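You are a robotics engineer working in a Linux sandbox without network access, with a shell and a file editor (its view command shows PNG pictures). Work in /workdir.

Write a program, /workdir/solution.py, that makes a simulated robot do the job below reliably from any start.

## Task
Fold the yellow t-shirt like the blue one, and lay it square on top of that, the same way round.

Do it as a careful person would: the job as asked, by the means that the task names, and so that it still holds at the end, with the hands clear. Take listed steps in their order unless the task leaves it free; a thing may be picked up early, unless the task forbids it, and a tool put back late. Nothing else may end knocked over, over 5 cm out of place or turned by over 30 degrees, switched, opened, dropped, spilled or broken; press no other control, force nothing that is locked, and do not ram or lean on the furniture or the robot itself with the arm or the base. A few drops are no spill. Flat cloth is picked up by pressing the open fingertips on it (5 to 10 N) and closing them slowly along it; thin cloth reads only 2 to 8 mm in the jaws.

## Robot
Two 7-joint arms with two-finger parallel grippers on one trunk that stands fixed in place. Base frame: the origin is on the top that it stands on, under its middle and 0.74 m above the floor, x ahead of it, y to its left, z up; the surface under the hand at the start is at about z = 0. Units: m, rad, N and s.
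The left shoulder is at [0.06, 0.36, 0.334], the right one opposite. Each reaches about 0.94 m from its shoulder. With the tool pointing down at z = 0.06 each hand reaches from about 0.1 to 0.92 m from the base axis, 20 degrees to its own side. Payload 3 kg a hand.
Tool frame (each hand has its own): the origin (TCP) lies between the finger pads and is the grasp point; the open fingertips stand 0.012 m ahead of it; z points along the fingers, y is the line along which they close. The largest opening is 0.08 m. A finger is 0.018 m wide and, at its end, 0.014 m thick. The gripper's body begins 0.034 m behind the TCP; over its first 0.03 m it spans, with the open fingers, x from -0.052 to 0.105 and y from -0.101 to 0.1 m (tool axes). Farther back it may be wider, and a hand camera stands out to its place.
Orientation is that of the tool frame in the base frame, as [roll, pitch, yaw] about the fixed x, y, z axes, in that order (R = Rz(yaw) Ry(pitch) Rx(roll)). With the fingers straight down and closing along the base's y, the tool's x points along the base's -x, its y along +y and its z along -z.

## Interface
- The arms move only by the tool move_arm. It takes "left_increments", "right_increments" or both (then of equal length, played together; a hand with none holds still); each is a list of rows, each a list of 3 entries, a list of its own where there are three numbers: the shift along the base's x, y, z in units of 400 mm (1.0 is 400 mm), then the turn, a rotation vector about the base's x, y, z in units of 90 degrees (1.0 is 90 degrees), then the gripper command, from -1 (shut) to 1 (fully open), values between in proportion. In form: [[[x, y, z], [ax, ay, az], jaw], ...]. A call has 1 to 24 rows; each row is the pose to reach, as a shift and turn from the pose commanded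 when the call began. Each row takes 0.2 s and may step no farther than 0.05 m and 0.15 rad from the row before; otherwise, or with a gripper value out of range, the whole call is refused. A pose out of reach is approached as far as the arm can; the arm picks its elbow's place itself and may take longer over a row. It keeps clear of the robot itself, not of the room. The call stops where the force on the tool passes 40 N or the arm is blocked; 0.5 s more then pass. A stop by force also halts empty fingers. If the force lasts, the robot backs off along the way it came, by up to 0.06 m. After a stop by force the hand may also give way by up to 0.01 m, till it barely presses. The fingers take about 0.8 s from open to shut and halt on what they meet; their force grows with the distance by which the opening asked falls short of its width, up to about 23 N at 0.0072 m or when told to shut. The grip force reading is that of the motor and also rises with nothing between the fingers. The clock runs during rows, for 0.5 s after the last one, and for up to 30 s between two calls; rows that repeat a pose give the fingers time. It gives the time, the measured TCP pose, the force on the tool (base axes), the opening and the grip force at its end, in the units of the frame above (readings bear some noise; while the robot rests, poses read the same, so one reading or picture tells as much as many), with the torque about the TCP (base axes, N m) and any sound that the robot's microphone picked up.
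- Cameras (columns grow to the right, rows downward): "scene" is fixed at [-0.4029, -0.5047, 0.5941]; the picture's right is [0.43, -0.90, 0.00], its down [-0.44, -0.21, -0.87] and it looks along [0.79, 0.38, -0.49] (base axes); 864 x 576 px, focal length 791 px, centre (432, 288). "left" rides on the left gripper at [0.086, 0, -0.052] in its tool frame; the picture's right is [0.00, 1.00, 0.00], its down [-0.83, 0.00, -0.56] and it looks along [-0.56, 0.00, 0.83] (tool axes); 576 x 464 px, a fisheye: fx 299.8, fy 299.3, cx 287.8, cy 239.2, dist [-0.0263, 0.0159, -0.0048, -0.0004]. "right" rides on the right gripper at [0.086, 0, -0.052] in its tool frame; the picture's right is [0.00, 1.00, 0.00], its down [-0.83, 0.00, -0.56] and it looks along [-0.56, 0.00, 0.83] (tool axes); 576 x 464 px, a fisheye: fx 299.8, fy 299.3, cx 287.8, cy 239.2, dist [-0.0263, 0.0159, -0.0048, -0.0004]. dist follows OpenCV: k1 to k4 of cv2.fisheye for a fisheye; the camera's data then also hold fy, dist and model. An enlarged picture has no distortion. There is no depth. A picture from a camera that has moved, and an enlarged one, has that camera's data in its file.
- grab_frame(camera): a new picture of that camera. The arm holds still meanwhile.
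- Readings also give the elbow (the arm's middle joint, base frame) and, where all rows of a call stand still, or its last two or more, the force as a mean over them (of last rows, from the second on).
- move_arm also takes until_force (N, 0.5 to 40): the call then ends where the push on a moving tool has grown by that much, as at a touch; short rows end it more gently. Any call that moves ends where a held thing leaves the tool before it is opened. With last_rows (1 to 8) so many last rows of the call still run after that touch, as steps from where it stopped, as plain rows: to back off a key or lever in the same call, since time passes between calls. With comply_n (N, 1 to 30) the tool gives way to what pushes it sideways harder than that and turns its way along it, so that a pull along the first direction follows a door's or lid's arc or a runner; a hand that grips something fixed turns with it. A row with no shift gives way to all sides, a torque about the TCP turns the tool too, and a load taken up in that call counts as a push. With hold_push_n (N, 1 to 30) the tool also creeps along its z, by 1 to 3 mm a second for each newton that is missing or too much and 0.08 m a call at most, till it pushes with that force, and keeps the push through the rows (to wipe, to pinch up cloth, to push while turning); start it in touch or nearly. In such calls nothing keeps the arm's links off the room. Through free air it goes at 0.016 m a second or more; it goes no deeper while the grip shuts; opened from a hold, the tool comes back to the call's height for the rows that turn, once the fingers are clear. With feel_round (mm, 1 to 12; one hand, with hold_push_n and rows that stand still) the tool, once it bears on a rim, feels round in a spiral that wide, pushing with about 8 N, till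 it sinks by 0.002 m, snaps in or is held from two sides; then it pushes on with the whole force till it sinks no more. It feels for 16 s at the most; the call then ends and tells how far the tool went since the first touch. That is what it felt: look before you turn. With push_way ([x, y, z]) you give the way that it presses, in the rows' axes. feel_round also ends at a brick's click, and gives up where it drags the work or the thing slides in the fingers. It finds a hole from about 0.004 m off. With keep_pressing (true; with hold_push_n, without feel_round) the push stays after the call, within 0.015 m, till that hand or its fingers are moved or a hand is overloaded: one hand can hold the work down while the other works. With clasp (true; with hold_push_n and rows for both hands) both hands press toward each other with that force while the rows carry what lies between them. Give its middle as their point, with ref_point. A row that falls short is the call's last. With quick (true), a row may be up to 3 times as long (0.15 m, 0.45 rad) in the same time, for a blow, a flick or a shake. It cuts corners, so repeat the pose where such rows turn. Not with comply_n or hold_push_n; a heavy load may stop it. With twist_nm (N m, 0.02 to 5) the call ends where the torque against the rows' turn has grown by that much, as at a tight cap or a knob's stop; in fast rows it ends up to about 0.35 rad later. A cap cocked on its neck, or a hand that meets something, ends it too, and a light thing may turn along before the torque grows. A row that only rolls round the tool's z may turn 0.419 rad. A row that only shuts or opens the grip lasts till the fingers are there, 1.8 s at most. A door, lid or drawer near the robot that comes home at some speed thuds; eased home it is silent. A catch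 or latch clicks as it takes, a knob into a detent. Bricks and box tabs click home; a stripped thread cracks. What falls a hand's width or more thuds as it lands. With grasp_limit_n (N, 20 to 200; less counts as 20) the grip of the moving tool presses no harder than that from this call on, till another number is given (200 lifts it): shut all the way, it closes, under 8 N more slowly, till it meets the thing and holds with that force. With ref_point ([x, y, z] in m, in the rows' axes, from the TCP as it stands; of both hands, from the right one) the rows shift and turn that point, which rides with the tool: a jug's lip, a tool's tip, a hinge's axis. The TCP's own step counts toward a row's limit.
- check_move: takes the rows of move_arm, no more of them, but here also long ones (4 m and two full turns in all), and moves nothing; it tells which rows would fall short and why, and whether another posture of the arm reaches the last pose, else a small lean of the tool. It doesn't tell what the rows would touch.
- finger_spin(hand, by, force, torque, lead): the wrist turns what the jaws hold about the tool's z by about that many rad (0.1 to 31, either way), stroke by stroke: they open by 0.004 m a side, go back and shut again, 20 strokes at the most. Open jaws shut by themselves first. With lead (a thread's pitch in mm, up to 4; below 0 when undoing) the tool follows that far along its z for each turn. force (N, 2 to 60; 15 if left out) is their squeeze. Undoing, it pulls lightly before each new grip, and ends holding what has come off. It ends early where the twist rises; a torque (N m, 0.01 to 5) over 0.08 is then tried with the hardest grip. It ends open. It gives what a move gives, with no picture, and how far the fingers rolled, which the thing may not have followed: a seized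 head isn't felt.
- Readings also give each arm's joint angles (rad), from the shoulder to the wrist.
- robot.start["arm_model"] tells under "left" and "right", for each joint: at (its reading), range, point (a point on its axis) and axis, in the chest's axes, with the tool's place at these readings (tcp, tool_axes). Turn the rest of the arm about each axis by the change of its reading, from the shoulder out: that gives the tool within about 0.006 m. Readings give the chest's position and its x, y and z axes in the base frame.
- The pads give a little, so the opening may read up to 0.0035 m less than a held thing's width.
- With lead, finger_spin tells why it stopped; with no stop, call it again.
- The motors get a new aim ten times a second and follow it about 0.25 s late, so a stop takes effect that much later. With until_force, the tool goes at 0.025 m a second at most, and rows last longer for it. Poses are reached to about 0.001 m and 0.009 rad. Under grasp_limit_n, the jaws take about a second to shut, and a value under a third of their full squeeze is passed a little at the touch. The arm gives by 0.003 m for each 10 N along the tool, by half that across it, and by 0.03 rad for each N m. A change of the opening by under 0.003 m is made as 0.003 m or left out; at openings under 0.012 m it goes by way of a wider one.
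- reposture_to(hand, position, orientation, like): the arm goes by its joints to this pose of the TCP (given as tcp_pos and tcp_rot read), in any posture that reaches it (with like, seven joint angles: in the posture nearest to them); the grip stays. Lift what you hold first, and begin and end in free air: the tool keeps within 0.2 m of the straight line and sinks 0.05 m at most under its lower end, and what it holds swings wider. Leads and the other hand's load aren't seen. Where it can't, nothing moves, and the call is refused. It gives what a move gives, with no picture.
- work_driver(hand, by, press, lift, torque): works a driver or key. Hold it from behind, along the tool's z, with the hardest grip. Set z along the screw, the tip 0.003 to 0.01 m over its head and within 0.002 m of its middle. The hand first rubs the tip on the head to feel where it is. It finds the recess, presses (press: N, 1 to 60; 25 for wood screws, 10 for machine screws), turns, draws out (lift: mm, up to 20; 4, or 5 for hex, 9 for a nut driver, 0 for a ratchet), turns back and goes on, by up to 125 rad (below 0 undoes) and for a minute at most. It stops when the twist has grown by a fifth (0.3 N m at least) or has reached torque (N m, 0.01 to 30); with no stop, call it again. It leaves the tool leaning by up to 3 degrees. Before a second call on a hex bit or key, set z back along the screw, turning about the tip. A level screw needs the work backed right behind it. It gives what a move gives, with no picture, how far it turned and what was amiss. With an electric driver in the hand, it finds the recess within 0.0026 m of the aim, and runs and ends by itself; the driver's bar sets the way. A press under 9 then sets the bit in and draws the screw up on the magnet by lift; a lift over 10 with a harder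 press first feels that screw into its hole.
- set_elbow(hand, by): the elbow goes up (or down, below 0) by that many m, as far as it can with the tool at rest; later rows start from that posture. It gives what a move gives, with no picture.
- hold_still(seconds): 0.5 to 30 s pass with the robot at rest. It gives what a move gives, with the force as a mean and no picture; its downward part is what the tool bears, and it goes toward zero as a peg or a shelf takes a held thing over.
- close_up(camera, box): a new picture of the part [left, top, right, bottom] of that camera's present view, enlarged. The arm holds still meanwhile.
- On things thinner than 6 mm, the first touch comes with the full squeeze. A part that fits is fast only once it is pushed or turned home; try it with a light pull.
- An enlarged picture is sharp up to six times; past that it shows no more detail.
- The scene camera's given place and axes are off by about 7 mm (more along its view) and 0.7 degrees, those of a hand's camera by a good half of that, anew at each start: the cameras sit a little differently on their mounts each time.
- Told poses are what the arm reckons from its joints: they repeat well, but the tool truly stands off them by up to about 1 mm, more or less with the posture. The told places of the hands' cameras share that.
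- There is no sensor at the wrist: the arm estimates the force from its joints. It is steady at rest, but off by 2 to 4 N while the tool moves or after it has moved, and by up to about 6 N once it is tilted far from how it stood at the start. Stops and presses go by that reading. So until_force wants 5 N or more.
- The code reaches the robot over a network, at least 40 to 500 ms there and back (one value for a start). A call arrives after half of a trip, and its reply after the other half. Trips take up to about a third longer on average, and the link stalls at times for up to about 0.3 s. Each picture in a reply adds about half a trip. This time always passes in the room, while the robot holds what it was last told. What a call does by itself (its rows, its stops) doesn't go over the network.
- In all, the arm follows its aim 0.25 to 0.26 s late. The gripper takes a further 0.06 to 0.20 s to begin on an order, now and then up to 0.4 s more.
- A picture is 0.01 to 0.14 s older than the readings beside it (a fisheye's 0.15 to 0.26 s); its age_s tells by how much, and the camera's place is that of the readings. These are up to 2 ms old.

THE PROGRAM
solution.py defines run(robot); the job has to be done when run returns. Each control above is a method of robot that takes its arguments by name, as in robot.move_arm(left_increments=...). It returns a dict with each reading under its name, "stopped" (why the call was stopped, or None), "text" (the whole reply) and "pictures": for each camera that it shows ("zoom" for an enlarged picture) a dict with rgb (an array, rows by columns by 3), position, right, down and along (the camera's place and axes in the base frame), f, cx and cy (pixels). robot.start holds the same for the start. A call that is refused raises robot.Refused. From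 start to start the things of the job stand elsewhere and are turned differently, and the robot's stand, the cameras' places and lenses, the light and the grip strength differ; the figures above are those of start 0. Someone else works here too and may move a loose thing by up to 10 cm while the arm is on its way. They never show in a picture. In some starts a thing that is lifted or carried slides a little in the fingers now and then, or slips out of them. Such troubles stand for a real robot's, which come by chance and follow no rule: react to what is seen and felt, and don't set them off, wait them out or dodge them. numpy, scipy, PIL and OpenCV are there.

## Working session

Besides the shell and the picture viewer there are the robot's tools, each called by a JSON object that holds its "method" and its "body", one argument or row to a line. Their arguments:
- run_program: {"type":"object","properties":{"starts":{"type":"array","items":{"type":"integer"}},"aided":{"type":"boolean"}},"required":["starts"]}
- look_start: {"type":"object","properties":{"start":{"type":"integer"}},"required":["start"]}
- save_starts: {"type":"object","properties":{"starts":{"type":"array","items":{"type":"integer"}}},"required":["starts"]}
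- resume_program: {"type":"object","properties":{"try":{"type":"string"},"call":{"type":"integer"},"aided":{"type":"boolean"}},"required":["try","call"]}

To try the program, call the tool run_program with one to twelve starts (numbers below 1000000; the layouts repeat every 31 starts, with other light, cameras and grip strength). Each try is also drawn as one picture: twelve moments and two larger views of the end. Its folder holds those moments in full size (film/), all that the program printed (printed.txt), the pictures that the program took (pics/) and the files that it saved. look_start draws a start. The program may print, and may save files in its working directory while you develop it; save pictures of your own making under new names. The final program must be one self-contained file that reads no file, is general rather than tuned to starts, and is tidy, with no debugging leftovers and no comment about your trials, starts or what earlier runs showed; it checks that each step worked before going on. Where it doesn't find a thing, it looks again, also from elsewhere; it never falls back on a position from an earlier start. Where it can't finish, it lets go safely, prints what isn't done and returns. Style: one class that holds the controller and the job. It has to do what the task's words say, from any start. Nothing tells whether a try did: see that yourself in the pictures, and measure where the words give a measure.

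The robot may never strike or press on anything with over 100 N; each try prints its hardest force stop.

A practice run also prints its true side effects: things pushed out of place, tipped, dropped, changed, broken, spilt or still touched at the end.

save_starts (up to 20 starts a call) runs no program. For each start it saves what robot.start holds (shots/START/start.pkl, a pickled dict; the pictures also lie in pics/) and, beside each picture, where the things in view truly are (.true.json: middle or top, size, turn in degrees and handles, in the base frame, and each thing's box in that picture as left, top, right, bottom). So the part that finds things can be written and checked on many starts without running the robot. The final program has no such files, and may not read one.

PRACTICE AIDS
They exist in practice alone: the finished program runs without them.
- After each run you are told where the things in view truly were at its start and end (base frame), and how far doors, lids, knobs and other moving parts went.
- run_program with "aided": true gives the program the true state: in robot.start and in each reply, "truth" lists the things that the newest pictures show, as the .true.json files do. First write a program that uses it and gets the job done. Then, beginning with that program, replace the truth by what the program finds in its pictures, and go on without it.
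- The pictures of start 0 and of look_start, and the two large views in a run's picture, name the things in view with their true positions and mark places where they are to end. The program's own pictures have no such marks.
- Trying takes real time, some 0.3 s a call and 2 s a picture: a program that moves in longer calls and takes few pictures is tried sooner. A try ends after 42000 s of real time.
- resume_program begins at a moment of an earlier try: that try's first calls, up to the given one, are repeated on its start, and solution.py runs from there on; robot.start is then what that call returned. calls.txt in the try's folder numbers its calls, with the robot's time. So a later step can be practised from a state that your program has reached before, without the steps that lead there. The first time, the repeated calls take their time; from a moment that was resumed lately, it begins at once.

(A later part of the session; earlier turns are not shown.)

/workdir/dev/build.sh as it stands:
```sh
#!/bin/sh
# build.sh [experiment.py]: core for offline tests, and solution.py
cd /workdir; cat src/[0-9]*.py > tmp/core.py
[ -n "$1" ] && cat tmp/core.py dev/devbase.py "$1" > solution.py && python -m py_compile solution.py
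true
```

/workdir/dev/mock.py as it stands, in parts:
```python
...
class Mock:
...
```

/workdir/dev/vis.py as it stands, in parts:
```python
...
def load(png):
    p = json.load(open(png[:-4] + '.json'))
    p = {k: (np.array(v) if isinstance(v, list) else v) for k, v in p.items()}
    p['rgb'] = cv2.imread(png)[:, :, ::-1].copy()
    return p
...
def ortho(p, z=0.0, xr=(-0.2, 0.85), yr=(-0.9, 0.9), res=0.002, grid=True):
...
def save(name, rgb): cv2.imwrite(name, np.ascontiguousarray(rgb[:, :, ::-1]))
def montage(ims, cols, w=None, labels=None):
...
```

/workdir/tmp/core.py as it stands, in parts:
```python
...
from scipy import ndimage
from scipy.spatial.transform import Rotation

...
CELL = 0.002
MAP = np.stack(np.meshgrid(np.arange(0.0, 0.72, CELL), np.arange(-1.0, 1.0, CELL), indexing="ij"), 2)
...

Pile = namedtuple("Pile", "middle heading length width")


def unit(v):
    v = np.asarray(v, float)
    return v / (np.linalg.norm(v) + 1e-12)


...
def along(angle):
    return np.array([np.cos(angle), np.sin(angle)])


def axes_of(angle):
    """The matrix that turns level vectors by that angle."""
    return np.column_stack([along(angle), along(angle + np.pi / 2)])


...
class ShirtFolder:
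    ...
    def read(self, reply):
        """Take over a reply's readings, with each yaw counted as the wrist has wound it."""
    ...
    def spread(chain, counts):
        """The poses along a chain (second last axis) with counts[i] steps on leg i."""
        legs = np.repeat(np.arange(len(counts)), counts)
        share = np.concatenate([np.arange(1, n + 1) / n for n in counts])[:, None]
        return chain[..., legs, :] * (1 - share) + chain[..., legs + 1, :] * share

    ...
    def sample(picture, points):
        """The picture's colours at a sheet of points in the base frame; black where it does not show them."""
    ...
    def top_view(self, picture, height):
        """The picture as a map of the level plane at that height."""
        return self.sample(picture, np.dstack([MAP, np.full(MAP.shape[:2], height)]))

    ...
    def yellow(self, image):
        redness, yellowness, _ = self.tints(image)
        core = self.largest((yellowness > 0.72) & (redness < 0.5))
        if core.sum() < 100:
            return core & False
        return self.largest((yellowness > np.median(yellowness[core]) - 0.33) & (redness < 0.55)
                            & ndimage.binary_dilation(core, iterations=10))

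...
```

View /workdir/tmp/a.png

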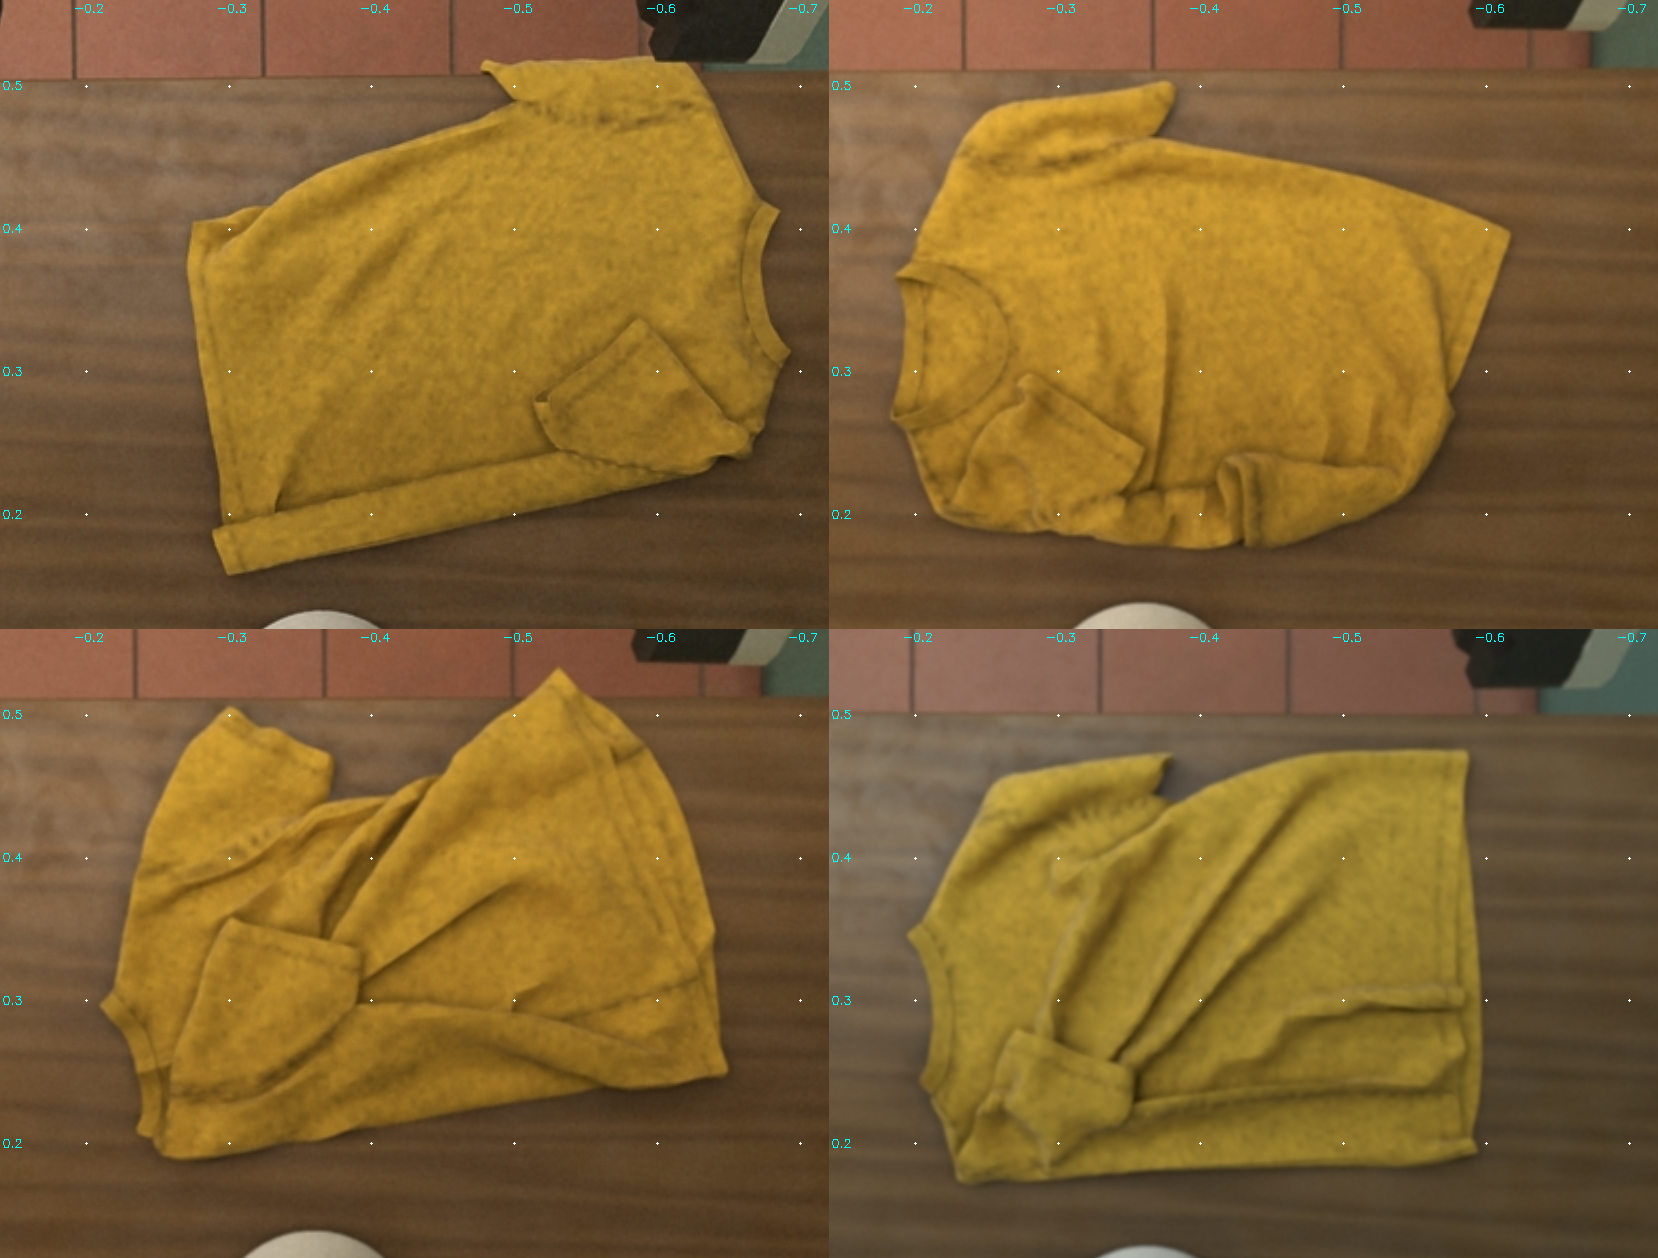

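```bash
cd /workdir; grep -h -A1 'passed its limit' runs/011_start*/log.txt | cut -c1-330; grep -h pinched runs/011_start*/log.txt | sed -E 's/q=[^]]*\]//g' | cut -c1-220; grep -h floor runs/011_start*/log.txt; python - <<'E'
import pickle
s=pickle.load(open('shots/0/start.pkl','rb'))
print([j['range'] for j in s['arm_model']['right']['joints']] if 'joints' in s['arm_model']['right'] else s['arm_model']['right'])
E
sed -n 1,60p runs/011_start18/calls.txt | cut -c1-150 | head -50
```

```text
  37.1   273 STOP stopped in row 7 (right hand): the force on the tool passed its limit at 52 N (the readings are from after the stop); the commanded pose is 
  37.1   273 pinched l:[ 0.42   0.03   0.14  -1.192  0.026 -0.014] F[-0.5, 1.4, 0.9] w=0.0047 q=[0.4, 0.2, 0.3, 2.4, -0.1, 0.6, -0.4] r:[ 0.347 -0.184  0.014  1.646  0.003 -0.004] F[-2.4, 0.0, 5.8] w=0.0052 q=[0.5, 0.3, -0.0, 2.8, -0.1, -0.0, -1.0]
--
  90.6   602 STOP stopped in row 7 (right hand): the force on the tool passed its limit at 48 N (the readings are from after the stop); the commanded pose is 
  90.6   602 pinched l:[ 0.23  -0.065  0.014 -4.452  0.004 -0.004] F[1.9, 0.0, 1.2] w=0.004 q=[1.2, 0.5, -0.0, 2.5, 0.0, 0.2, -3.3] r:[ 0.373 -0.347  0.016 -0.375  0.159 -0.004] F[-2.3, -0.1, 3.4] w=0.0041 q=[-0.4, 0.3, 0.3, 2.8, -0.3, 0.2, 0.6]
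--
  82.9   588 STOP stopped in row 6 (right hand): the force on the tool passed its limit at 51 N (the readings are from after the stop); the commanded pose is 
  82.9   588 pinched l:[ 0.359 -0.269  0.016 -3.069 -0.012  0.008] F[2.1, 0.3, 2.5] w=0.024 q=[0.9, 0.9, 0.2, 1.5, -0.3, 0.7, -1.8] r:[ 0.296 -0.508  0.015 -1.517  0.176 -0.005] F[1.1, -0.8, 13.1] w=0.0111 q=[-0.6, 0.3, 0.2, 2.9, 0.9, 0.1, 0.2]
  12.8    57 pinched l:[ 0.327 -0.125  0.017 -0.187  0.003 -0.   ] F[-0.7, -0.5, 5.9] w=0.0043  r:[ 0.38  -0.34   0.5    0.006  0.55   0.002] F[-2.3, 2.0, 1.7] w=0.08 
  28.3   192 pinched l:[ 0.42   0.03   0.234 -1.201 -0.007  0.006] F[0.6, 0.3, -0.4] w=0.004  r:[ 0.393 -0.171  0.017  1.407 -0.002 -0.004] F[2.0, -1.2, 8.0] w=0.0043 
  48.7   355 pinched l:[ 0.477 -0.227  0.018 -2.313  0.161 -0.   ] F[0.3, 1.5, 8.9] w=0.006  r:[ 0.42  -0.43   0.267  1.198  0.002 -0.004] F[0.8, 1.6, -0.2] w=0.004 
  87.3   558 pinched l:[ 0.319 -0.152  0.015 -4.854 -0.078 -0.004] F[-0.5, 2.8, 9.9] w=0.004  r:[ 0.327 -0.471  0.017 -1.214  0.127 -0.001] F[0.4, 0.8, 10.4] w=0.0035 
  18.6   116 pinched l:[ 0.334 -0.181  0.019 -1.166 -0.007 -0.006] F[-1.1, 0.2, 7.1] w=0.0061  r:[ 0.38  -0.341  0.5   -0.004  0.55  -0.004] F[-1.0, 0.1, 1.2] w=0.0799 
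  37.1   273 pinched l:[ 0.42   0.03   0.14  -1.192  0.026 -0.014] F[-0.5, 1.4, 0.9] w=0.0047  r:[ 0.347 -0.184  0.014  1.646  0.003 -0.004] F[-2.4, 0.0, 5.8] w=0.0052 
  54.0   421 pinched l:[ 0.4   -0.25   0.015 -1.304 -0.002 -0.   ] F[1.5, 0.9, 6.9] w=0.0041  r:[ 0.421 -0.429  0.31   1.203 -0.004  0.   ] F[-2.0, 1.5, -0.5] w=0.005 
  90.6   602 pinched l:[ 0.23  -0.065  0.014 -4.452  0.004 -0.004] F[1.9, 0.0, 1.2] w=0.004  r:[ 0.373 -0.347  0.016 -0.375  0.159 -0.004] F[-2.3, -0.1, 3.4] w=0.0041 
  13.4    75 pinched l:[ 0.255 -0.115  0.019 -1.372 -0.005  0.008] F[1.1, 0.7, 6.5] w=0.0078  r:[ 0.38  -0.34   0.5    0.002  0.55  -0.002] F[0.5, -2.5, -0.4] w=0.0799 
  35.9   338 pinched l:[ 0.419  0.029  0.18  -1.2   -0.004 -0.002] F[1.0, 0.6, -0.6] w=0.0078  r:[ 0.401 -0.197  0.016  0.899 -0.01   0.002] F[-0.6, -1.6, 8.8] w=0.0062 
  53.4   451 pinched l:[ 0.382 -0.272  0.015 -1.173 -0.007  0.002] F[0.9, 0.7, 6.7] w=0.0046  r:[ 0.419 -0.43   0.376  1.196  0.004 -0.002] F[0.6, -1.8, 0.9] w=0.0062 
  82.9   588 pinched l:[ 0.359 -0.269  0.016 -3.069 -0.012  0.008] F[2.1, 0.3, 2.5] w=0.024  r:[ 0.296 -0.508  0.015 -1.517  0.176 -0.005] F[1.1, -0.8, 13.1] w=0.0111 
 118.7   744 pinched l:[ 0.4   -0.221  0.014 -1.718 -0.014  0.002] F[-0.1, 0.8, 6.2] w=0.0043  r:[ 0.348 -0.586  0.016 -1.718 -0.005  0.006] F[0.2, -0.5, 2.0] w=0.0022 
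  17.1   128 pinched l:[ 0.38   0.34   0.5    0.002  0.55  -0.002] F[1.5, -1.9, -0.9] w=0.08  r:[ 0.311  0.046  0.016  0.742  0.025 -0.001] F[0.8, -0.6, 7.1] w=0.0063 
  33.7   273 pinched l:[ 0.406 -0.253  0.015 -1.69   0.002  0.004] F[-0.5, -2.1, 6.0] w=0.0044  r:[ 0.42  -0.43   0.174  1.203  0.002 -0.002] F[0.3, 1.1, -0.7] w=0.0048 
  11.0    60 pinched l:[ 0.38   0.34   0.5   -0.002  0.55  -0.002] F[-0.9, 1.5, 0.2] w=0.08  r:[ 0.371 -0.029  0.016  0.365  0.021  0.006] F[0.4, -1.3, 7.1] w=0.0049 
  29.2   215 pinched l:[ 0.387 -0.219  0.017 -1.697 -0.012  0.   ] F[-1.1, 3.2, 10.0] w=0.0044  r:[ 0.42  -0.429  0.206  1.205  0.     0.001] F[-0.7, 0.0, 1.0] w=0.0047 
  11.1    54 pinched l:[ 0.276 -0.202  0.015 -1.194  0.004  0.007] F[-2.3, 1.1, 8.7] w=0.0027  r:[ 0.38  -0.34   0.501  0.001  0.554  0.   ] F[-1.0, -1.2, 0.1] w=0.0799 
  25.9   162 pinched l:[ 0.419  0.03   0.312 -1.194  0.087 -0.023] F[-0.3, -0.8, 1.5] w=0.0024  r:[ 0.427 -0.165  0.014  1.048 -0.007 -0.001] F[-5.2, -0.6, 16.5] w=0.0038 
  41.3   271 pinched l:[ 0.473 -0.278  0.016 -0.845 -0.262 -0.001] F[-2.8, 3.7, 6.6] w=0.0041  r:[ 0.42  -0.43   0.35   1.203 -0.007  0.   ] F[0.4, -0.5, 0.2] w=0.0038 
  73.6   422 pinched l:[ 0.433 -0.315  0.015 -3.095  0.021  0.004] F[-0.8, -1.2, 7.0] w=0.0041  r:[ 0.292 -0.521  0.016 -1.547  0.152  0.002] F[-1.7, 0.5, 7.2] w=0.0038 
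   2.9     4 floor match=0.12099999934434891
   3.5     5 floor match=0.15000000596046448
   3.8     5 floor match=0.16200000047683716
   2.8     5 floor match=0.17800000309944153
   3.2     4 floor match=0.1509999930858612
   2.9     4 floor match=0.11599999666213989
{'at': [-0.41556, -0.7957, -0.00105, 2.73737, 0.00105, 1.20218, -0.41469], 'range': [[-2.86234, 2.86234], [-1.72788, 1.72788], [-2.86234, 2.86234], [0.10472, 3.03687], [-2.86234, 2.86234], [-0.57596, 3.12414], [-3.64774, 2.07694]], 'point': [[0.06, -0.36, 0.0], [0.06, -0.36, 0.0], [-0.1465, -0.2689, 0.2212], [-0.0938, -0.2923, 0.2801], [0.2609, -0.449, 0.2178], [0.2609, -0.449, 0.2178], [0.3413, -0.4844, 0.1106]], 'axis': [[0.0, 0.0, 1.0], [0.4037, 0.9149, 0.0], [-0.6536, 0.2884, 0.6997], [0.4044, 0.9146, 0.0008], [0.8525, -0.3766, -0.3624], [0.4047, 0.9145, 0.0017], [-0.0014, 0.0025, -1.0]], 'slides': [False, False, False, False, False, False, False], 'tcp': [0.3411, -0.4841, 0.0106], 'tool_axes': [[-1.0, 0.002, 0.0014], [0.002, 1.0, 0.0025], [-0.0014, 0.0025, -1.0]]}
1 3.8 s move_arm
2 4.1 s grab_frame
3 4.6 s grab_frame
4 9.6 s move_arm
5 13.4 s move_arm
6 19.1 s move_arm
7 19.4 s grab_frame
8 24.4 s move_arm
9 24.8 s grab_frame
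10 28.1 s move_arm
11 35.9 s move_arm
12 38.3 s move_arm
13 42.8 s move_arm
14 43.1 s grab_frame
15 46.7 s move_arm
16 47.1 s grab_frame
17 49.9 s move_arm
18 53.4 s move_arm
19 56.2 s move_arm
20 58.3 s move_arm
21 58.6 s grab_frame
22 62.5 s move_arm
23 64.3 s move_arm
24 69.0 s move_arm
25 69.4 s grab_frame
26 75.1 s move_arm
27 79.8 s move_arm
28 82.9 s move_arm
29 87.9 s move_arm
30 88.3 s grab_frame
31 92.7 s move_arm
32 94.6 s move_arm
33 99.1 s move_arm
34 103.7 s move_arm
35 104.0 s grab_frame
36 104.5 s close_up
37 110.7 s move_arm
38 118.7 s move_arm
39 124.2 s move_arm
40 124.5 s grab_frame
41 128.7 s move_arm
42 130.1 s move_arm
43 134.5 s move_arm
44 138.6 s move_arm
45 138.9 s grab_frame
46 139.4 s close_up
```

```bash
cd /workdir
cat > src/25_shirt.py <<'E'

    # ----------------------------------------------------------- reading shapes

    @staticmethod
    def outline(mask):
        """The points round a patch, in order and about 4 mm apart."""
        contour = max(cv2.findContours(mask.astype(np.uint8), cv2.RETR_EXTERNAL, cv2.CHAIN_APPROX_NONE)[0], key=len)
        return MAP[contour[::2, 0, 1], contour[::2, 0, 0]]

    @staticmethod
    def tip_of(mask, way):
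        """The point of a patch that lies farthest along a way, and the way in which the patch points there."""
        points = MAP[mask]
        tip = points[np.argmax(points @ way)]
        return tip, unit(tip - points[np.linalg.norm(points - tip, axis=1) < 0.05].mean(0))

    @staticmethod
    def distances(points, corners):
        """From each point to the nearest side of a polygon."""
        sides = np.roll(corners, -1, 0) - corners
        offsets = points[:, None] - corners
        share = np.clip((offsets * sides).sum(2) / ((sides * sides).sum(1) + 1e-12), 0, 1)
        return np.linalg.norm(offsets - share[..., None] * sides, axis=2).min(1)

    @staticmethod
    def shirt_corners(shape):
        """The outline, as depth and side, of a flat shirt whose near side is folded in."""
        near_top, near_hem, far_pit, far_hem, near_length, far_length, swing, sleeve = shape
        shoulder, armpit = SHOULDER_SEAM + [0, far_pit - ARMPIT[1]], np.array([ARMPIT[0], far_pit])
        cuff = [root + sleeve * axes_of(swing) @ edge for root, edge in zip((armpit, shoulder), SLEEVE_EDGES)]
        near_shoulder = np.interp(near_top, (COLLAR[0, 1], SHOULDER_SEAM[1]), (COLLAR[0, 0], SHOULDER_SEAM[0]))
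        return np.array([(near_length, -near_hem), (far_length, far_hem), armpit, *cuff, shoulder, *COLLAR,
                         (near_shoulder, -near_top)])

    def fit_shirt(self, mask):
        """The flat shirt, lying across in front of the robot, that best matches a patch."""
        rim = self.outline(mask)[::2]
        apart = ndimage.distance_transform_edt(mask == ndimage.binary_erosion(mask)) * CELL
        usual = np.array([0.1, 0.1, ARMPIT[1], ARMPIT[1], LENGTH, LENGTH, 0.0, 1.0])
        leeway = np.array([0.03, 0.04, 0.012, 0.025, 0.02, 0.02, 0.2, 0.4])

        def frame(values, side):
            return axes_of(values[2]).T * [[1], [side]]

        def misses(values, side):
            corners = values[:2] + self.shirt_corners(values[3:]) @ frame(values, side)
            marks = self.spread(np.vstack([corners, corners[:1]]), [10, 10, 2, 3, 4, 4, 2, 3, 3, 2, 3, 12])
            back = ndimage.map_coordinates(apart, ((marks - MAP[0, 0]) / CELL).T, order=1, mode="nearest")
            return np.r_[self.distances(rim, corners), back, 0.005 * (values[3:] - usual) / leeway]

        fits = []
        for side, turn, shift in product((1, -1), (-0.25, 0.0, 0.25), (-0.03, 0.0)):
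            angle = turn - side * np.pi / 2
            start = np.r_[MAP[mask].mean(0) + [shift, 0] - 0.48 * LENGTH * along(angle), angle, usual]
            fits.append((least_squares(misses, start, args=(side,), loss="soft_l1", f_scale=0.003, max_nfev=12,
                                       x_scale=np.r_[0.02, 0.02, 0.1, leeway]), side))
        fit, side = min(fits, key=lambda f: f[0].cost)
        self.trace("fits", costs=[round(1e3 * min(f.cost for f, s in fits if s == k), 2) for k in (1, -1)])
        return Lie(fit.x[:2], frame(fit.x, side), fit.x[3:], np.sqrt(np.mean(fit.fun[:len(rim)] ** 2)))

    def neckline(self, picture, collar, frame, height):
        """How clearly the deep front neckline shows at a collar whose depth and side run along frame's rows."""
        grid = np.stack(np.meshgrid(np.arange(-0.03, 0.13, 0.001), np.arange(-0.1, 0.1, 0.001), indexing="ij"), 2)
        image = self.sample(picture, np.dstack([collar + grid @ frame, np.full(grid.shape[:2], height)]))
        brightness = np.log(image[..., :].astype(np.float32).mean(2) + 4)
        dd, dn, nn = (ndimage.gaussian_filter(brightness, 2.0, order) for order in ((2, 0), (1, 1), (0, 2)))
        shifts = np.stack(np.meshgrid(np.arange(-20, 21), np.arange(-20, 21)), 2).reshape(-1, 1, 2)
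        angles = np.linspace(-1.25, 1.25, 40)
        scores = []
        for deep, wide in NECKLINE:
            arc = np.column_stack([0.012 + (deep - 0.012) * np.cos(angles), wide * np.sin(angles)])
            d, n = (normal := np.array([wide * np.cos(angles), (deep - 0.012) * np.sin(angles)])) / np.hypot(*normal)
            cells = tuple(np.moveaxis(np.round((arc - grid[0, 0]) / 0.001).astype(int) + shifts, 2, 0))
            scores.append(np.clip(d * d * dd[cells] + 2 * d * n * dn[cells] + n * n * nn[cells], -0.004, 0.004).mean(1))
        score = np.mean(scores, 0) / 0.004
        return score.max(), shifts[np.argmax(score), 0] * 0.001
E
python - <<'E'
s=open('/workdir/src/00_head.py').read()
s=s.replace('from scipy.spatial.transform','from scipy.optimize import least_squares\nfrom scipy.spatial.transform')
s=s.replace('''Pile = namedtuple("Pile", "middle heading length width")
''','''# The flat shirt, as depth below the collar's tips and distance from the middle line.
LENGTH = 0.405
COLLAR = np.array([[0.014, 0.059], [0.0, 0.05], [0.012, 0.0], [0.0, -0.05], [0.014, -0.059]])
SHOULDER_SEAM, ARMPIT = np.array([0.04, 0.126]), np.array([0.18, 0.138])
SLEEVE_EDGES = np.array([[0.015, 0.038], [0.072, 0.092]])
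NECKLINE = ((0.062, 0.045), (0.079, 0.059))

Pile = namedtuple("Pile", "middle heading length width")
Lie = namedtuple("Lie", "collar frame shape error")
''')
open('/workdir/src/00_head.py','w').write(s)
E
dev/build.sh; cat > tmp/t3.py <<'E'
import sys,time; sys.path[:0]=['/workdir/dev','/workdir/tmp']
from core import *; from mock import Mock; from vis import *
np.set_printoptions(precision=3,suppress=True,linewidth=200)
class D(ShirtFolder):
    def trace(s,*a,**k): print('   ',*a,k)
b=D(Mock(0)); ims=[]
for f in [f for pat in sys.argv[1:] for f in sorted(glob.glob(pat))]:
    p=load(f); v=b.top_view(p,0.004); m=b.yellow(v); t=time.time(); L=b.fit_shirt(m); t=time.time()-t
    print(f,f'{t:.1f}s',L.shape,'err %.4f'%L.error,b.neckline(p,L.collar,L.frame,0.004))
    c=MAP[m].mean(0); xr=(c[0]-.22,c[0]+.22); yr=(c[1]-.28,c[1]+.28)
    im=ortho(p,0.004,xr,yr,0.0012,False); P=L.collar+b.shirt_corners(L.shape)@L.frame
    cv2.polylines(im,[np.c_[(yr[1]-P[:,1])/.0012,(xr[1]-P[:,0])/.0012].round().astype(int)],True,(0,255,255),1); ims.append(im)
save('tmp/a.png',montage(ims,4))
E
python tmp/t3.py 'runs/011_start*/pics/*zoom.png'
```

```text
    fits {'costs': [np.float64(2.36), np.float64(0.67)]}
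runs/011_start17/pics/052_zoom.png 0.3s [ 0.121  0.171  0.144  0.07   0.404  0.413 -0.127  0.471] err 0.0029 (np.float64(0.17890522752426416), array([0.015, 0.016]))
    fits {'costs': [np.float64(1.33), np.float64(2.77)]}
runs/011_start18/pics/050_zoom.png 0.3s [ 0.128  0.13   0.153  0.098  0.354  0.435 -0.282  0.562] err 0.0049 (np.float64(0.6079342403024763), array([0.001, 0.001]))
    fits {'costs': [np.float64(1.57), np.float64(2.73)]}
runs/011_start18/pics/063_zoom.png 0.3s [0.07  0.105 0.135 0.187 0.42  0.418 0.044 1.127] err 0.0054 (np.float64(0.2560466519946725), array([0.014, 0.006]))
    fits {'costs': [np.float64(1.07), np.float64(1.99)]}
runs/011_start9/pics/049_zoom.png 0.3s [ 0.117  0.119  0.146  0.173  0.392  0.391 -0.314  0.552] err 0.0038 (np.float64(0.2827279531238463), array([ 0.002, -0.006]))
```

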